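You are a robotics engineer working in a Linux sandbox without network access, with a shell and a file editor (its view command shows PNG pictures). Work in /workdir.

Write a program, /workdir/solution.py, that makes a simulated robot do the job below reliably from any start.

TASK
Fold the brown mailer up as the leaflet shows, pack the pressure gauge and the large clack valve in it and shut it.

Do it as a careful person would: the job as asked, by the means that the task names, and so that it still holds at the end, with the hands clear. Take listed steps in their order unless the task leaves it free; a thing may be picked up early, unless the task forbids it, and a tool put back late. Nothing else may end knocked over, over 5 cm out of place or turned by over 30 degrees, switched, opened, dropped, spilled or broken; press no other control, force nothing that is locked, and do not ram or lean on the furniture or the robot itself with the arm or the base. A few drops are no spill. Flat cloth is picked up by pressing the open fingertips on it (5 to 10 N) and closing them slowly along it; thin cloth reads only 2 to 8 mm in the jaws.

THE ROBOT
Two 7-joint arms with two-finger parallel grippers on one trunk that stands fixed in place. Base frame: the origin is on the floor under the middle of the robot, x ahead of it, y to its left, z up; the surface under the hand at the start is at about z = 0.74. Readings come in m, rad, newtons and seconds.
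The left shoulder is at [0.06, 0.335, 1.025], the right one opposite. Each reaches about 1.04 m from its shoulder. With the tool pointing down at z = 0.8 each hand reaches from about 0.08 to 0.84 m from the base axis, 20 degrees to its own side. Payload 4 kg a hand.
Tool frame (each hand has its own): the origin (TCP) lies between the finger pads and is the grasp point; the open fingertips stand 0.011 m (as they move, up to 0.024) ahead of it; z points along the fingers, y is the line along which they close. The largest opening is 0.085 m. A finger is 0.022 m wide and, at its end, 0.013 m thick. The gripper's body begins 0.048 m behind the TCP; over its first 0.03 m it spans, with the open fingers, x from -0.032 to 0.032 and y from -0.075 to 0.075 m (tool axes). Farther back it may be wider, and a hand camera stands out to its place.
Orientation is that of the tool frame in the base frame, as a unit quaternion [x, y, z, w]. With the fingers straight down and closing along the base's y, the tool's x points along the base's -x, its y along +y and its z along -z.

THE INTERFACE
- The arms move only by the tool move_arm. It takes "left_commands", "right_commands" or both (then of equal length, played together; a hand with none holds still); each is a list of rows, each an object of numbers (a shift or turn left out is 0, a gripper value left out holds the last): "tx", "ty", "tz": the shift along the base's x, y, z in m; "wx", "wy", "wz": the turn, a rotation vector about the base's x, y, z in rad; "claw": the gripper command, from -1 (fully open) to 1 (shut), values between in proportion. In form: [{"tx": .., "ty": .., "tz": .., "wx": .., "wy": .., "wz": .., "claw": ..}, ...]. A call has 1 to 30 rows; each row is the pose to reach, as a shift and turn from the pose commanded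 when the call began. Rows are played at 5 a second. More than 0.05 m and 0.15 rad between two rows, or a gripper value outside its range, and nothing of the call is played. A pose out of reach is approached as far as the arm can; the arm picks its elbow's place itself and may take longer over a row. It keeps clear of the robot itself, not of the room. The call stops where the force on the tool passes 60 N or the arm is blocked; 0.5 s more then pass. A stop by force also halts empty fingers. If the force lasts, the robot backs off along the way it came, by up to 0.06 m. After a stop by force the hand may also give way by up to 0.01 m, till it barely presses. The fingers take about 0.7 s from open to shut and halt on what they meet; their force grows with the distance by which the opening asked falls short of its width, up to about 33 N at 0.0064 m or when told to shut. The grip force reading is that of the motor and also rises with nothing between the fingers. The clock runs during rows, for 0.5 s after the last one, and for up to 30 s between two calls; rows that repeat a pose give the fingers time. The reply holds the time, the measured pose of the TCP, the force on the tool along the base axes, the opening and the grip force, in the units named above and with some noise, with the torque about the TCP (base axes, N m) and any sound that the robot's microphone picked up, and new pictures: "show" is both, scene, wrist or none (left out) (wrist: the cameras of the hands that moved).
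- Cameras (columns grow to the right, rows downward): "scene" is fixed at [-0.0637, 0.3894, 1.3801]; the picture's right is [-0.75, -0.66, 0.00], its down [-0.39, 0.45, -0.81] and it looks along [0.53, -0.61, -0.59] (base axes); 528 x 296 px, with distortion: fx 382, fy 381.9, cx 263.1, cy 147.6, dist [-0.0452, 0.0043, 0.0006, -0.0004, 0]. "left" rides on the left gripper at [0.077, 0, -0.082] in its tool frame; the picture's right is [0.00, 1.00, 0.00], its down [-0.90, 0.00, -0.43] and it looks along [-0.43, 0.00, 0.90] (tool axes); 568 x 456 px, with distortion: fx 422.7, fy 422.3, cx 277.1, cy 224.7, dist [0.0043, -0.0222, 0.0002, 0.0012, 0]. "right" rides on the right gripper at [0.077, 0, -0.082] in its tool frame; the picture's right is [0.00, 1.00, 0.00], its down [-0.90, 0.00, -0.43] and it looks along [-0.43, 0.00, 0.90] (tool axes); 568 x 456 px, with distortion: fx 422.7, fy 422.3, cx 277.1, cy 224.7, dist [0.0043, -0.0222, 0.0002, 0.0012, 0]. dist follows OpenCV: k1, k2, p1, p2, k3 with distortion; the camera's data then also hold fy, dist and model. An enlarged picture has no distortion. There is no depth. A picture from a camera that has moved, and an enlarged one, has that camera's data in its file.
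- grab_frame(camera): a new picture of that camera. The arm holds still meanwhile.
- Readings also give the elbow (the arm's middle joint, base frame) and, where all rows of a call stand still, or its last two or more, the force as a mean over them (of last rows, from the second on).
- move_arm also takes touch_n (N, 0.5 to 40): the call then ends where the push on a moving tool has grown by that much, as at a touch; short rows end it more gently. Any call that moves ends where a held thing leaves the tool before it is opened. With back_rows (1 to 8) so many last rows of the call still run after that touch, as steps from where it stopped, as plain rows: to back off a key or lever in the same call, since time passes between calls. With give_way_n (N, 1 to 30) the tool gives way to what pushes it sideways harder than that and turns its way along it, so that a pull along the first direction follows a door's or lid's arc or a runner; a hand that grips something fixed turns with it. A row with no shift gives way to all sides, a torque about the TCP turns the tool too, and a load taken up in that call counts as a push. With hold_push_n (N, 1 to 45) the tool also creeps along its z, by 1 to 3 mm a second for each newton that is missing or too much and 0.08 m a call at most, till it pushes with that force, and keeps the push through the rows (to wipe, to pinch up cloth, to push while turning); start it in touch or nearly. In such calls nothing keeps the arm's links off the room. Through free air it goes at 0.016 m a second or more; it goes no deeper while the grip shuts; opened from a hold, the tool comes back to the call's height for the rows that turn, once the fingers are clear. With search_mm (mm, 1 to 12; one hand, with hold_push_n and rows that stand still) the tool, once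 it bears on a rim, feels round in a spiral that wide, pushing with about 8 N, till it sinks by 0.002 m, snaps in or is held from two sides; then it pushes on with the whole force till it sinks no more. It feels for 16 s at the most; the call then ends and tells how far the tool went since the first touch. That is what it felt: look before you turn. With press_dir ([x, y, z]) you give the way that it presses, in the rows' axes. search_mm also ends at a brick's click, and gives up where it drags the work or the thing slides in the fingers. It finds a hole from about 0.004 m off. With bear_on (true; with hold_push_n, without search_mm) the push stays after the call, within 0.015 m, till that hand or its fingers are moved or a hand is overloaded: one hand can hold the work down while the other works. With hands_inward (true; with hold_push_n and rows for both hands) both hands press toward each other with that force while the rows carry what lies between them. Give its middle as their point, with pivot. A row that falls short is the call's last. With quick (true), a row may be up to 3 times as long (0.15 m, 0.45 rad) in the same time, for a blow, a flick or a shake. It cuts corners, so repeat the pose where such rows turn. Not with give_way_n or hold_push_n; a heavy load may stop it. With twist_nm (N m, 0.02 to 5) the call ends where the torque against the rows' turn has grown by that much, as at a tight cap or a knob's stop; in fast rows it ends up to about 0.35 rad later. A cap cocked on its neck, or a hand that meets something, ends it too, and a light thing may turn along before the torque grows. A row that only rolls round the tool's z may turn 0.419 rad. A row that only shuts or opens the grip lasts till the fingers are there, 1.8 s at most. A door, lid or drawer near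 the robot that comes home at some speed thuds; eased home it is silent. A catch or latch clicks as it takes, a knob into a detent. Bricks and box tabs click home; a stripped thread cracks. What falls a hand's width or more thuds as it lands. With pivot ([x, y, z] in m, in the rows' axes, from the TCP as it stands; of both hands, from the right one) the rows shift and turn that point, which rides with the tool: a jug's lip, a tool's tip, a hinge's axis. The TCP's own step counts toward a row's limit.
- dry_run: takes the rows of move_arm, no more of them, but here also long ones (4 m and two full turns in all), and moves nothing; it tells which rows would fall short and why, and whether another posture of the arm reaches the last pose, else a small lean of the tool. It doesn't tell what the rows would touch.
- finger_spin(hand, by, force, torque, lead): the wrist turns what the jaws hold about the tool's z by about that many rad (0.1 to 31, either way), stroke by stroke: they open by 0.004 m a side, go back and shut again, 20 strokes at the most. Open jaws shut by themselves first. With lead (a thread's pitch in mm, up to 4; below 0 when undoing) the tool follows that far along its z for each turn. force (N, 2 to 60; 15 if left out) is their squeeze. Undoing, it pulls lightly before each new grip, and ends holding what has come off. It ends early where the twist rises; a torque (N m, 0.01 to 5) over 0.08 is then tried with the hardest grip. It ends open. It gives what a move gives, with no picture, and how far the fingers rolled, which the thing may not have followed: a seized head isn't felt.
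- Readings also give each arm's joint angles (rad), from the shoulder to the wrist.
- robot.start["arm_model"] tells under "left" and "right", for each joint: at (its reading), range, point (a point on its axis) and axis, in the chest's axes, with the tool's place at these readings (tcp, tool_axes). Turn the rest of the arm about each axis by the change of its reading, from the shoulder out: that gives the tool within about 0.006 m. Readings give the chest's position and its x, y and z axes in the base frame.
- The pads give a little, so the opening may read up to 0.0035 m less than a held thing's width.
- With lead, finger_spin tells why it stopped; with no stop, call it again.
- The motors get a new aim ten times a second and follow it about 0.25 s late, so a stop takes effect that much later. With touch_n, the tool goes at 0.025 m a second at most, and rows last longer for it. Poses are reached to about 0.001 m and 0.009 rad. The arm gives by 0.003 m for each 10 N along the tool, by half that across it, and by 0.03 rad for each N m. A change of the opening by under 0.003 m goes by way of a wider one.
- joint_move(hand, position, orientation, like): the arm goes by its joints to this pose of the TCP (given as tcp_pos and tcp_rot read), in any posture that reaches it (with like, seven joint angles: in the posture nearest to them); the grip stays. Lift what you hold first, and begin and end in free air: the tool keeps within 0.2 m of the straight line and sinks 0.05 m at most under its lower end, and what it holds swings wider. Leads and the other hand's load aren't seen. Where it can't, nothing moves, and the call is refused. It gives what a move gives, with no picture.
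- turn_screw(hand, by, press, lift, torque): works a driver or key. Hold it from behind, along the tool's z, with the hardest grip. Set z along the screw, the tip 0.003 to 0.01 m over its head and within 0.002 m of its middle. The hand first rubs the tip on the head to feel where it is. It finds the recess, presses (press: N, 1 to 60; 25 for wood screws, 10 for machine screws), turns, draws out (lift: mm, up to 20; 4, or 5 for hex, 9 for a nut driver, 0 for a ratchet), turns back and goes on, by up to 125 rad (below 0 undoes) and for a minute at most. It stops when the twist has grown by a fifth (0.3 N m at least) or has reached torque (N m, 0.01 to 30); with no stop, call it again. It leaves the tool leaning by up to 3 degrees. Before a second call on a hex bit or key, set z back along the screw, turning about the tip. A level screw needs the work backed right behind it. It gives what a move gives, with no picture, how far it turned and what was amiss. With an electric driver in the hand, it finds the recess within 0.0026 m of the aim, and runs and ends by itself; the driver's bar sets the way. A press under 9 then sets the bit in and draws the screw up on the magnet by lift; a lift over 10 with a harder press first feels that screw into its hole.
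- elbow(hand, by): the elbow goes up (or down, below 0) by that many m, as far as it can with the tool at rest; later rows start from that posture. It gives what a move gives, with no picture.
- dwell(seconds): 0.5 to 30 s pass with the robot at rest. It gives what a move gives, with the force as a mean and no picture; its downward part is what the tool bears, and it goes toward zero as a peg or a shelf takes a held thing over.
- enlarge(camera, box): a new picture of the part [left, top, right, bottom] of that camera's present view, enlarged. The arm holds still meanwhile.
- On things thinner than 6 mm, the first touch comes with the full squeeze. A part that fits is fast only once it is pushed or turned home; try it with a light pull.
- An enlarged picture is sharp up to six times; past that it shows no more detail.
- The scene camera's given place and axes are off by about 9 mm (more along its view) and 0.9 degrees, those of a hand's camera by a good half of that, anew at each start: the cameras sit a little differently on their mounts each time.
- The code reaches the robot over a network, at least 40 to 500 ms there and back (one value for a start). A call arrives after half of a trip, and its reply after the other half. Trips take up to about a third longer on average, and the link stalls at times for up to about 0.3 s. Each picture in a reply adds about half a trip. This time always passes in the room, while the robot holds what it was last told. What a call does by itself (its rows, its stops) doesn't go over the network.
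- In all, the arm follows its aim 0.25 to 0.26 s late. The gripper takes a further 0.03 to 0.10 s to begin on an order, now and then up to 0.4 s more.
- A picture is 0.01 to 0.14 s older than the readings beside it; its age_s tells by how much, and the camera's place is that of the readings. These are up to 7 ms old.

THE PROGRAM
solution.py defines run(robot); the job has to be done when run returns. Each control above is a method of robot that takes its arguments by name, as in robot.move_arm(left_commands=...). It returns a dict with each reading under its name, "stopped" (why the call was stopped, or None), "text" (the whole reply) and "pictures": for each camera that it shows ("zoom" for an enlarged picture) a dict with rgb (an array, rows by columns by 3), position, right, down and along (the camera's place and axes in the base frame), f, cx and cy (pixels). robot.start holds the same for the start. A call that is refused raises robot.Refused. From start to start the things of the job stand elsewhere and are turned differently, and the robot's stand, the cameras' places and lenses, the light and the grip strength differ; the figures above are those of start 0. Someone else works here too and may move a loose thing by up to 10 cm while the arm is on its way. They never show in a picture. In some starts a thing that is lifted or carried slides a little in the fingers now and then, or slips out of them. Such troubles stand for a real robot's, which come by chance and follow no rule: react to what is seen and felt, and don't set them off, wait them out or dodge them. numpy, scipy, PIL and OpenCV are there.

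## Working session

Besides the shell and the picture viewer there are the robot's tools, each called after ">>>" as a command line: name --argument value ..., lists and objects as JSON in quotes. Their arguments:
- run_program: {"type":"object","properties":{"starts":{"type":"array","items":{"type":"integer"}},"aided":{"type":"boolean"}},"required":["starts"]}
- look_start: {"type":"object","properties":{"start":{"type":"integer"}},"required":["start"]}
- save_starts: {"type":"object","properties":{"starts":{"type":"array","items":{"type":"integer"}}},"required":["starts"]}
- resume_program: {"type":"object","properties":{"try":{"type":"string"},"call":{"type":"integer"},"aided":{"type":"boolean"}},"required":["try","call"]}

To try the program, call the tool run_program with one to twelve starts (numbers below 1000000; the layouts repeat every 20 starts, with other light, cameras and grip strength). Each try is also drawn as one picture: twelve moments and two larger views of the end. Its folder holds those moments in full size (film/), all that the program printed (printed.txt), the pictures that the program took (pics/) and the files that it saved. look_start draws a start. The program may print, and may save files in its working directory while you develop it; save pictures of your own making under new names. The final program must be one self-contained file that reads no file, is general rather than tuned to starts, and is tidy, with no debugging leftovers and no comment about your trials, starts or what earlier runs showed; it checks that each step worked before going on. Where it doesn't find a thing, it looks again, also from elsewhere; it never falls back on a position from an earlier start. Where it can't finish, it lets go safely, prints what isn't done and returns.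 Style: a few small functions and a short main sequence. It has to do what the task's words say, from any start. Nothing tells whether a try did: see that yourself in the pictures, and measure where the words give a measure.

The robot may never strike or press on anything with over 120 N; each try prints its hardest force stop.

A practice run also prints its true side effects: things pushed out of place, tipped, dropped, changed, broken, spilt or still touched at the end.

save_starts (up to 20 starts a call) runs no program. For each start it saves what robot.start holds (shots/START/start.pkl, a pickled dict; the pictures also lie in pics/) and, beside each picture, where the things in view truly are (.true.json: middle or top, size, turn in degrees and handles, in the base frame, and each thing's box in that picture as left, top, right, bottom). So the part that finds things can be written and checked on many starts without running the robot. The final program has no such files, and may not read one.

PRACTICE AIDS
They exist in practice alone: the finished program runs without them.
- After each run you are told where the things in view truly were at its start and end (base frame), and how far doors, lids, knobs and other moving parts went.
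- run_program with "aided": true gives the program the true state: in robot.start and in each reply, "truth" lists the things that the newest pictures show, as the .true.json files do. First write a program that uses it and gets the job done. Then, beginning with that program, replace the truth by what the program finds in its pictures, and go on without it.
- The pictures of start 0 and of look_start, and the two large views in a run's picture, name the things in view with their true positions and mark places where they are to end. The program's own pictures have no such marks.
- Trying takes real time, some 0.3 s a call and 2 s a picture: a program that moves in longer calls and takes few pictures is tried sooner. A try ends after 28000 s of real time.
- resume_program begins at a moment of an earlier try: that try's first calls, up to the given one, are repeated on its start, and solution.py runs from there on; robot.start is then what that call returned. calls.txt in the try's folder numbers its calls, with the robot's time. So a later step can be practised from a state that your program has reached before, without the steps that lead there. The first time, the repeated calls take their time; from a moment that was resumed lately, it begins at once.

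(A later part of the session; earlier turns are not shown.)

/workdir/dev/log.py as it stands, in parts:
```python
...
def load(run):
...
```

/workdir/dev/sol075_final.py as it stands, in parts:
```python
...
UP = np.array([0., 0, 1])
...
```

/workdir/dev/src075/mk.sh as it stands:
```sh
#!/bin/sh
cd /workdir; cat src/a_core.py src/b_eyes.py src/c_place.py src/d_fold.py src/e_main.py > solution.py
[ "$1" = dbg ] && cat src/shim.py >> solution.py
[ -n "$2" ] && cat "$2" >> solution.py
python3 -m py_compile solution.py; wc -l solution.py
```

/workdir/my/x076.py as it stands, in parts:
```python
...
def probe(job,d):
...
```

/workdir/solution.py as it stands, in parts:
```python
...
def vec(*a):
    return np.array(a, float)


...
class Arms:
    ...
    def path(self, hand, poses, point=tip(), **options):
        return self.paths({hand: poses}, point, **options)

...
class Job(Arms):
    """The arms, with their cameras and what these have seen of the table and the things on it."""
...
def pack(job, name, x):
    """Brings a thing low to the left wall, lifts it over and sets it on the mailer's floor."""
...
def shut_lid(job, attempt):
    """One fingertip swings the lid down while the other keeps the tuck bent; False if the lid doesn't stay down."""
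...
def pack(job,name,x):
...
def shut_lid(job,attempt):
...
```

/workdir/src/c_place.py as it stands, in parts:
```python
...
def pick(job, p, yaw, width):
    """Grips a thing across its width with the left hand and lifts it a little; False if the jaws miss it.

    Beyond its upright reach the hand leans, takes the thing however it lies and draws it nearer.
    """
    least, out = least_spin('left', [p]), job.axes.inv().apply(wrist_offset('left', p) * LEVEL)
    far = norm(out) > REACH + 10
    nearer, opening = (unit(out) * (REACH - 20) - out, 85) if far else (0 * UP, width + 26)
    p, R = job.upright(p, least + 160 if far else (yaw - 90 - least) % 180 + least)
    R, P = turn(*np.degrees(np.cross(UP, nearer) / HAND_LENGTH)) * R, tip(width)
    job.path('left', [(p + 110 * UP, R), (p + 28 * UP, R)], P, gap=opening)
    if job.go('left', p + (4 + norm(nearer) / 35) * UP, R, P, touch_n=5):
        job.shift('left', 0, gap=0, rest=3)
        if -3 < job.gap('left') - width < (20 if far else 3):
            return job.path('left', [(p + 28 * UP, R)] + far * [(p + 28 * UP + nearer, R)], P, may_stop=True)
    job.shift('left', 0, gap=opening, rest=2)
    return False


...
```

```bash
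cd /workdir && python3 - <<'E'
s=open('src/c_place.py').read()
s=s.replace("[(p + 28 * UP, R)] + far * [(p + 28 * UP + nearer, R)]","[(p + 28 * UP, R), (p + 28 * UP + nearer, R)]")
open('src/c_place.py','w').write(s)
E
cp dev/sol075_final.py /tmp/keep075.py
src/mk.sh dbg my/x.py; cat src/shim.py; cat src/b_eyes.py
```

```text
1246 solution.py


import pickle, sys, time, traceback
_SHORT={'front wall':'F','back wall':'B','lid':'L','tuck flap':'T'}
for _sd in ('left','right'):
    for _k,_v in {'front ear':'fe','back ear':'be','outer wall':'o','wall top':'t','inner wall':'i','lid wing':'w'}.items(): _SHORT[_sd+' '+_k]=_sd[0]+_v
_LOG=[]; _NOTES=[]
class Spy:
    def __init__(s,robot): s.r=robot; s.start=robot.start; s.Refused=robot.Refused
    def __getattr__(s,name):
        def call(**kw):
            f=sys._getframe(1); stack=[]; job=None
            while f and f.f_code.co_name not in('run','fold_tray'):
                stack.append('%s:%d'%(f.f_code.co_name,f.f_lineno))
                if isinstance(f.f_locals.get('self'),Arms): job=f.f_locals['self']
                f=f.f_back
            r=getattr(s.r,name)(**kw)
            want={}
            for h in HANDS:
                if h+'_commands' in kw:
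                    c=kw[h+'_commands'][-1]; p,R=job.aim[h]
                    want[h]=(p+1000*vec(*[c.get(k,0) for k in('tx','ty','tz')]),(Rot.from_rotvec([c.get(k,0) for k in('wx','wy','wz')])*R).as_quat(),len(kw[h+'_commands']))
            e={k:v for k,v in r.items() if k!='pictures'}
            e.update(stack=stack[::-1],call=name,opts={k:v for k,v in kw.items() if 'commands' not in k},box=job.box.copy(),want=want,notes=list(_NOTES),things=dict(job.things),
                     cams={h:(c.mount.copy(),c.wood) for h,c in job.cameras.items()},pictures={k:dict(v,rgb=cv2.imencode('.png',v['rgb'])[1]) for k,v in (r.get('pictures') or {}).items()},cpu=time.process_time())
            _NOTES.clear(); _LOG.append(e)
            return r
        return call
def _noting(name,f,fmt):
    def g(*a,**k):
        r=f(*a,**k); _NOTES.append((name,fmt(a,r))); return r
    return g
fit=_noting('fit',fit,lambda a,r:r)
View.find=_noting('find',View.find,lambda a,r:(a[1],*r))
_run=run
def run(robot):
    try: _run(Spy(robot))
    except Exception: traceback.print_exc(file=sys.stdout)
    finally: pickle.dump((_LOG,_NOTES),open('log.pkl','wb'))


# ---------------------------------------------------------------- seeing

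# Right half of the blank: each panel's parent, the place of its crease, and its corners. The lid lies toward +Y.
PANELS = {
    'floor': (None, None, [(0, -51.5), (83.5, -51.5), (83.5, 51.5), (0, 51.5)]),
    'front': ('floor', (0, -51.5), [(0, -51.5), (81, -51.5), (81, -112.4), (0, -112.4)]),
    'back': ('floor', (0, 51.5), [(0, 51.5), (81, 51.5), (81, 112.4), (0, 112.4)]),
    'lid': ('back', (0, 112.4), [(0, 112.4), (72, 112.4), (72, 212), (0, 212)]),
    'tuck': ('lid', (0, 212), [(0, 212), (68, 212), (67.5, 247), (63, 259), (50, 266.4), (0, 266.4)]),
    'wing': ('lid', (72, 0), [(72, 113), (85, 117), (100, 128), (124, 157), (124, 187), (72, 206)]),
    'front ear': ('front', (80, 0), [(80, -54), (127.3, -54), (127.3, -94), (104, -108.5), (80, -110)]),
    'back ear': ('back', (80, 0), [(80, 54), (127.3, 54), (127.3, 94), (104, 108.5), (80, 110)]),
    'outer': ('floor', (83.5, 0), [(83.5, -53), (144.5, -53), (144.5, 53), (83.5, 53)]),
    'strip': ('outer', (144.5, 0), [(144.5, -49), (151, -49), (151, 49), (144.5, 49)]),
    'inner': ('strip', (151, 0), [(151, -49), (210, -46), (210, 46), (151, 49)]),
}
FLAT = {}
BACK_CREASED = {'back': 14.5}
FRONT_UP = {**BACK_CREASED, 'front': 87, 'front ear': -12}
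EARS_OUT = {'front': 87, 'back': 87, 'front ear': -12, 'back ear': -12}
WALLS = {'front': 87, 'back': 87, 'front ear': 85, 'back ear': 85}
TRAY = {'front': 85, 'back': 85, 'front ear': 90, 'back ear': 90, 'outer': 90, 'strip': 90, 'inner': 90}
FLAPS = {**TRAY, 'wing': 95, 'tuck': 60}
AJAR = {**FLAPS, 'lid': 60}
SHUT = {**TRAY, 'back': 91, 'lid': 90, 'wing': 90, 'tuck': 90}

# Each thing's width across its x, and its look from above: discs and bars, each with its pinkness and warmth over wood.
THINGS = {
    'clack valve': (33, [((-16, -21), (3, 21), (0, 0.25)), ((3, -4), (17, 4), (-0.35, 0.55))]),
    'pressure gauge': (38, [((-4, -32), (4, 0), (-0.3, 0.5)), ((0, 0), 19, (-0.2, 0.3)), ((0, 0), 17, (0.13, -0.35))]),
}
LIKENESS = 0.62

# Flat card is pinker than wood, the foot of a wall also warmer and darker: weights and limits for such a step.
SUNLIT = vec(1, 0, 0), vec(1, 0.25, 0.9)
SHADED = vec(1, 0.6, -0.15), vec(1, 0.7, 0.9)

CELL = 4
PLAN = np.stack([*np.meshgrid(np.arange(0, 960, CELL), np.arange(-720, 560, CELL)), np.zeros((320, 240))], -1)


def panels(angles):
    """Yields each panel's name and the corners of its two faces, with the creases at these angles."""
    for name, (_, _, corners) in PANELS.items():
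        faces, link = np.array([(x, y, z) for z in (0, 3) for x, y in corners], float), name
        while link != 'floor':
            parent, crease, _ = PANELS[link]
            fold, pivot = turn(*np.cross(unit([*crease, 0]), UP) * angles.get(link, 0)), vec(*crease, 1.5)
            faces, link = fold.apply(faces - pivot) + pivot, parent
        for s in (-1, 1):
            yield name, (faces * [s, 1, 1]).reshape(2, -1, 3)


def sure_edges(angles):
    """Yields the edges of the panels that lie flat; once the sides are up, the walls' feet and the sides' ends."""
    for name, faces in panels(angles):
        lying = name != 'floor' and faces[..., 2].max() < 5
        for a, b in zip(faces.reshape(-1, 3), np.roll(faces, 1, 1).reshape(-1, 3)):
            if lying or 'outer' in angles and (name == 'outer' or max(a[2], b[2]) < 5):
                yield a, b


def cells(points):
    """Columns and rows in the plan of the table."""
    return np.int32(np.round((np.asarray(points)[..., :2] - PLAN[0, 0, :2]) / CELL))


def cover(*poses):
    """The cells of the plan that the flat blank covers in these poses."""
    mask = np.zeros(PLAN.shape[:2], np.uint8)
    for _, faces in panels(FLAT):
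        for pose in poses:
            cv2.fillConvexPoly(mask, cells(placed(pose, faces[0])), 1)
    return mask


def distance_from(mask):
    return CELL * cv2.distanceTransform(np.uint8(mask == 0), cv2.DIST_L2, 5)


def slopes(image):
    return np.nan_to_num(np.stack(np.gradient(cv2.GaussianBlur(np.float32(image), (0, 0), 1), axis=(0, 1)), -1))


class Camera:
    """What is learnt about a hand's camera: how it sits on its mount, and how the table's wood looks to it."""

    def __init__(self):
        self.mount, self.wood = np.zeros(6), None


class View:
    """A picture as pinkness, warmth and brightness. The first two don't change in shadow."""

    def __init__(self, picture, camera):
        self.lens, self.camera = picture, camera
        self.position = 1000 * vec(*picture['position']) - TABLE * UP
        self.axes = np.array([picture[k] for k in ('right', 'down', 'along')], float).T
        light = np.log(cv2.GaussianBlur(picture['rgb'].astype(np.float32), (0, 0), 0.8) + 2)
        self.colour = light @ np.float32([[1, 1, 1 / 3], [-2, 0, 1 / 3], [1, -1, 1 / 3]])

    def project(self, points):
        lens, mount = self.lens, self.camera.mount
        p = turn(*mount[3:]).apply((points.reshape(-1, 3) - self.position) @ self.axes - mount[:3])
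        x, y = np.clip(p[:, :2].T / np.maximum(p[:, 2], 1), -1.2, 1.2)
        (k1, k2, p1, p2, k3), r2 = lens['dist'], x * x + y * y
        k = 1 + r2 * (k1 + r2 * (k2 + r2 * k3))
        u = lens['cx'] + lens['f'] * (x * k + 2 * p1 * x * y + p2 * (r2 + 2 * x * x))
        v = lens['cy'] + lens['fy'] * (y * k + 2 * p2 * x * y + p1 * (r2 + 2 * y * y))
        return np.stack([u, v], -1).reshape(*points.shape[:-1], 2)

    def at(self, pixels):
        return cv2.remap(self.colour, np.float32(pixels), None, cv2.INTER_LINEAR, borderValue=[np.nan] * 3)

    def plan(self):
        return self.at(self.project(PLAN))

    def mask(self, pose, parts, scale=1):
        mask = np.zeros(scale * np.array(self.colour.shape[:2]), np.uint8)
        for _, faces in parts:
            corners = self.project(placed(pose, faces.reshape(-1, 3)))
            cv2.fillConvexPoly(mask, cv2.convexHull(np.int32(16 * scale * corners)), 1, shift=4)
        return mask

    def outline(self, pose, angles):
        """Points where sure edges form the mailer's outline in this view, with their pixels and outward normals."""
        points, along = np.array([(a + unit(b - a) * t, unit(b - a)) for a, b in sure_edges(angles)
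                                  for t in np.arange(3, norm(b - a) - 2, 5)]).transpose(1, 0, 2)
        pixels, mask = self.project(placed(pose, points)), self.mask(pose, panels(angles), 2)
        normals = (self.project(placed(pose, points + along)) - pixels)[:, ::-1] * [1, -1]
        normals /= norm(normals, axis=1, keepdims=True) + 1e-9

        def covered(d):
            return cv2.remap(mask, np.float32(2 * (pixels + d * normals))[None], None, cv2.INTER_NEAREST)[0] > 0

        normals[~covered(-3)] *= -1
        keep = covered(-3) & ~covered(1.2) & ~covered(8)
        return points[keep], pixels[keep], normals[keep]

    def edges(self, pose, angles, reach):
        """Moves each point of the outline, by up to reach pixels, to the step from card to wood."""
        points, pixels, normals = self.outline(pose, angles)
        if len(points) == 0:
            return points, pixels, normals
        offsets = np.arange(-reach - 5, reach + 5.1, 0.5)
        lines = pixels[:, None] + normals[:, None] * offsets[:, None]
        across = np.mean([self.at(lines + d * normals[:, None, ::-1] * [1, -1]) for d in (-2, 0, 2)], 0)
        step = cv2.filter2D(across, -1, np.float32([[1] * 10 + [0] + [-1] * 10]) / 10)[:, 10:-10]
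        weights, limits = SHADED if 'outer' in angles else SUNLIT
        score = np.nan_to_num(step @ weights * (abs(step) < limits).all(2))
        found = np.isfinite(step).all((1, 2)) & (score.max(1) > 0.04)
        return points[found], (pixels + normals * offsets[10 + score.argmax(1), None])[found], normals[found]

    def beside(self, pose, angles):
        return cv2.dilate(self.mask(pose, panels(angles)), np.ones((15, 15))) == 0

    def left_behind(self, pose, before, after):
        """Whether the former place of any panel still shows card."""
        pink, warm, bright = np.moveaxis(cv2.blur(self.colour, (5, 5)) - self.camera.wood, 2, 0)
        card, bare = (pink > 0.06) & (abs(warm) < 0.25) & (bright > -1.2), self.beside(pose, after)
        places = [bare & (self.mask(pose, [part]) > 0) for part in panels(before)]
        return any(place.sum() > 150 and card[place].mean() > 0.7 for place in places)

    def lid_is_down(self, pose):
        """Whether wood, which is less pink than the lid, shows where the lid would stand ajar."""
        down, ajar = (self.mask(pose, [part for part in panels(a) if part[0] == 'lid']) > 0 for a in (SHUT, AJAR))
        pink = self.colour[..., 0]
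        return np.median(pink[down]) - np.median(pink[ajar & self.beside(pose, SHUT)]) > 0.05

    def find(self, name):
        """The best match for a thing that lies on wood or card: its score, place and yaw."""
        height = self.position[2]
        x, y = np.meshgrid(np.arange(-60, 1.2 * height, 2), np.arange(-0.9 * height, 0.9 * height, 2))
        ahead = np.degrees(np.arctan2(*self.axes[1::-1, 2]))
        grid = placed((*self.position[:2], ahead), np.dstack([x, y, 0 * x + 10]))
        colour = np.float32(self.at(self.project(grid)) - self.camera.wood)
        on_wood = cv2.blur(np.float32(abs(colour[..., 1]) < 0.3), (37, 37))[18:-18, 18:-18] > 0.6
        colour = np.clip(np.nan_to_num(colour[..., :2]), -0.6, 0.6) * (colour[..., 2:] > -1.2)
        scores = {thing: on_wood * np.array([cv2.matchTemplate(colour, sketch(thing, yaw), cv2.TM_CCOEFF_NORMED)
                                             for yaw in range(0, 360, 8)]) for thing in THINGS}
        best_nearby = cv2.dilate(np.max(list(scores.values()), (0, 1)), np.ones((25, 25)))
        score = scores[name] * (scores[name] >= best_nearby)
        k, row, column = np.unravel_index(score.argmax(), score.shape)
        return score.max(), grid[row + 18, column + 18] * LEVEL, ahead + 8 * k


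def sketch(name, yaw):
    image = np.zeros((74, 74, 2), np.float32)
    for start, end, colour in THINGS[name][1]:
        draw = cv2.circle if np.isscalar(end) else cv2.rectangle
        draw(image, np.add(start, 37), end if np.isscalar(end) else np.add(end, 37), colour, -1)
    image = cv2.warpAffine(image, cv2.getRotationMatrix2D((37, 37), -yaw, 1), (74, 74))
    return cv2.resize(image, (37, 37), interpolation=cv2.INTER_AREA)


def search(views):
    """The pose at which the flat blank's outline best matches the steps in pinkness on the table."""
    field, found = 0, []
    for view in views:
        slope = slopes(view.plan())
        calm = (norm(slope[:, :, 1], axis=2) < 0.05) & (norm(slope[:, :, 2], axis=2) < 0.12)
        field = field + np.clip(slope[:, :, 0], -0.04, 0.04) * calm[..., None]
    for yaw in range(-180, 180, 4):
        shape = slopes(cover((*PLAN[70, 70, :2], yaw))[:141, :141])
        score = cv2.matchTemplate(np.float32(field), shape, cv2.TM_CCORR)
        row, column = np.unravel_index(score.argmax(), score.shape)
        found.append((score.max(), *PLAN[row + 70, column + 70, :2], yaw))
    return vec(*max(found)[1:])


def fit(views, pose, angles=FLAT, cameras=()):
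    """Fits the mailer's pose, and the cameras' mounts, to its outline; also gives the share of it that agrees."""
    for reach in (28, 14, 7, 4):
        marks, guess = [(view, *view.edges(pose, angles, reach)) for view in views], pose

        def misses(x):
            for k, camera in enumerate(cameras):
                camera.mount = x[3 + 6 * k:9 + 6 * k].copy()
            return np.concatenate([np.sum((view.project(placed(x, points)) - pixels) * normals, 1)
                                   for view, points, pixels, normals in marks if len(points)]
                                  + [camera.mount / [3, 3, 4, 0.4, 0.4, 0.4] for camera in cameras]
                                  + [(x[:3] - guess) / [30, 30, 8]])

        x = np.concatenate([pose, *[camera.mount for camera in cameras]])
        x = least_squares(misses, x, loss='cauchy', f_scale=reach / 5).x
        pose, agreeing = x[:3], np.sum(abs(misses(x)[:-len(x)]) < 2)
    return pose, agreeing / max(40, sum(len(view.outline(pose, angles)[0]) for view in views))
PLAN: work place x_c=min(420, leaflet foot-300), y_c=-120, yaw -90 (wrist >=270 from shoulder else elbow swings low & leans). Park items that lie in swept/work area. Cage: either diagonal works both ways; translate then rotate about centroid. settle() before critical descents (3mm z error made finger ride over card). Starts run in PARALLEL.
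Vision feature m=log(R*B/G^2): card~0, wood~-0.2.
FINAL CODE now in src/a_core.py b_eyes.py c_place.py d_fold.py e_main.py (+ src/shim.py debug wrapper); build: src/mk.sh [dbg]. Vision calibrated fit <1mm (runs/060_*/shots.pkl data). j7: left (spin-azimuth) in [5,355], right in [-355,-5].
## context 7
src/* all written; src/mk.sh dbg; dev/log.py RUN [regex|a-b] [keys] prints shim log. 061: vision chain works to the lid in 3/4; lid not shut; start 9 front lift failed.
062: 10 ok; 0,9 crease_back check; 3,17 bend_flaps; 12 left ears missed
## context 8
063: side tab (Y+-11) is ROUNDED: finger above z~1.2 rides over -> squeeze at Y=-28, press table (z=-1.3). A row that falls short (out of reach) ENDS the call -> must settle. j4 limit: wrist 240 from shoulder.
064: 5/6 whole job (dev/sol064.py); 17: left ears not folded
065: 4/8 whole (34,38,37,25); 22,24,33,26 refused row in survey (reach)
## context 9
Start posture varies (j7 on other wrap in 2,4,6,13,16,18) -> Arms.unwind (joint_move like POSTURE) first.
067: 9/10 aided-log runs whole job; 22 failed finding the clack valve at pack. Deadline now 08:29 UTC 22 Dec
```

```bash
cd /workdir && cat > my/fake.py <<'E'
import sys, pickle, numpy as np, os
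sys.path.insert(0,'/workdir'); os.chdir('/tmp')
import solution as S
from scipy.spatial.transform import Rotation as Rot
class Fake:
    Refused=RuntimeError
    def __init__(s):
        import glob
        s.start=pickle.load(open(sorted(glob.glob('/workdir/shots/*/start.pkl'))[0],'rb')); s.r=dict(s.start); s.minw=0
    def move_arm(s,**kw):
        r=dict(s.r)
        for h in ('left','right'):
            if h+'_commands' in kw:
                rows=kw[h+'_commands']; assert 1<=len(rows)<=30
                a=np.zeros(6)
                for c in rows:
                    b=np.array([c[k] for k in 'tx ty tz wx wy wz'.split()])
                    assert np.linalg.norm(b[:3]-a[:3])<=0.05,(b,a)
                    assert (Rot.from_rotvec(b[3:])*Rot.from_rotvec(a[3:]).inv()).magnitude()<=0.15
                    a=b
                    if 'claw' in c: r[h+'_finger_gap']=max(s.minw,(1-c['claw'])*.0425)
                r[h+'_tcp_pos']=np.add(r[h+'_tcp_pos'],a[:3]); r[h+'_tcp_rot']=(Rot.from_rotvec(a[3:])*Rot.from_quat(r[h+'_tcp_rot'])).as_quat()
                r[h+'_ft_force']=[0,0,30] if kw.get('bear_on') else [0,0,0]
        r['text']=''; r['stopped']=None; s.r=r; return r
    def dwell(s,seconds): return s.r
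rb=Fake(); job=S.Job(rb); job.box=S.vec(420,-120,-90); job.bare=np.ones((320,240),bool)
job.things={'pressure gauge':S.vec(450,200,0),'clack valve':S.vec(560,260,0)}
S.sight=lambda job,name:(job.things[name],30.); S.locate=lambda *a:[]
rb.minw=.037; S.pack(job,'pressure gauge',26); print(job.things)
rb.minw=.032; S.pack(job,'clack valve',-28); print(job.things)
rb.minw=0
try: S.shut_lid(job,0)
except S.NotDone as e: print('ND',e)
print(open('/tmp/probe.txt').read())
E
python3 my/fake.py 2>&1 | tail -20
```

```text
/workdir/solution.py:294: RuntimeWarning: overflow encountered in multiply
  return CELL * cv2.distanceTransform(np.uint8(mask == 0), cv2.DIST_L2, 5)
{'pressure gauge': array([ 417., -146.,    0.]), 'clack valve': array([560., 260.,   0.])}
{'pressure gauge': array([ 417., -146.,    0.]), 'clack valve': array([417., -92.,   0.])}
ND probe
pressure gauge to [788.  56.   0.] 779.6313231265146
clack valve to [720.  60.   0.] 715.0
press f0,0  |rest f0,0  |
 28 44 (58, 59, 57, 54) 52 3 34 36: 85 f0,0  |end f0,0  |shut f0,0  |56 f0,0  |press f0,0  |rest f0,0  |
 28 44 (56, 55, 51, 47) 46 0 40 44: 85 f0,0  |end f0,0  |shut f0,0  |56 f0,0  |press f0,0  |rest f0,0  |
 28 44 (58, 57, 53, 50) 48 3 38 36: 85 f0,0  |end f0,0  |shut f0,0  |56 f0,0  |press f0,0  |rest f0,0  |
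 18 30 (58, 57, 53, 50) 48 3 38 36: 85 f0,0  |end f0,0  |shut f0,0  |56 f0,0  |press f0,0  |rest f0,0  |
```

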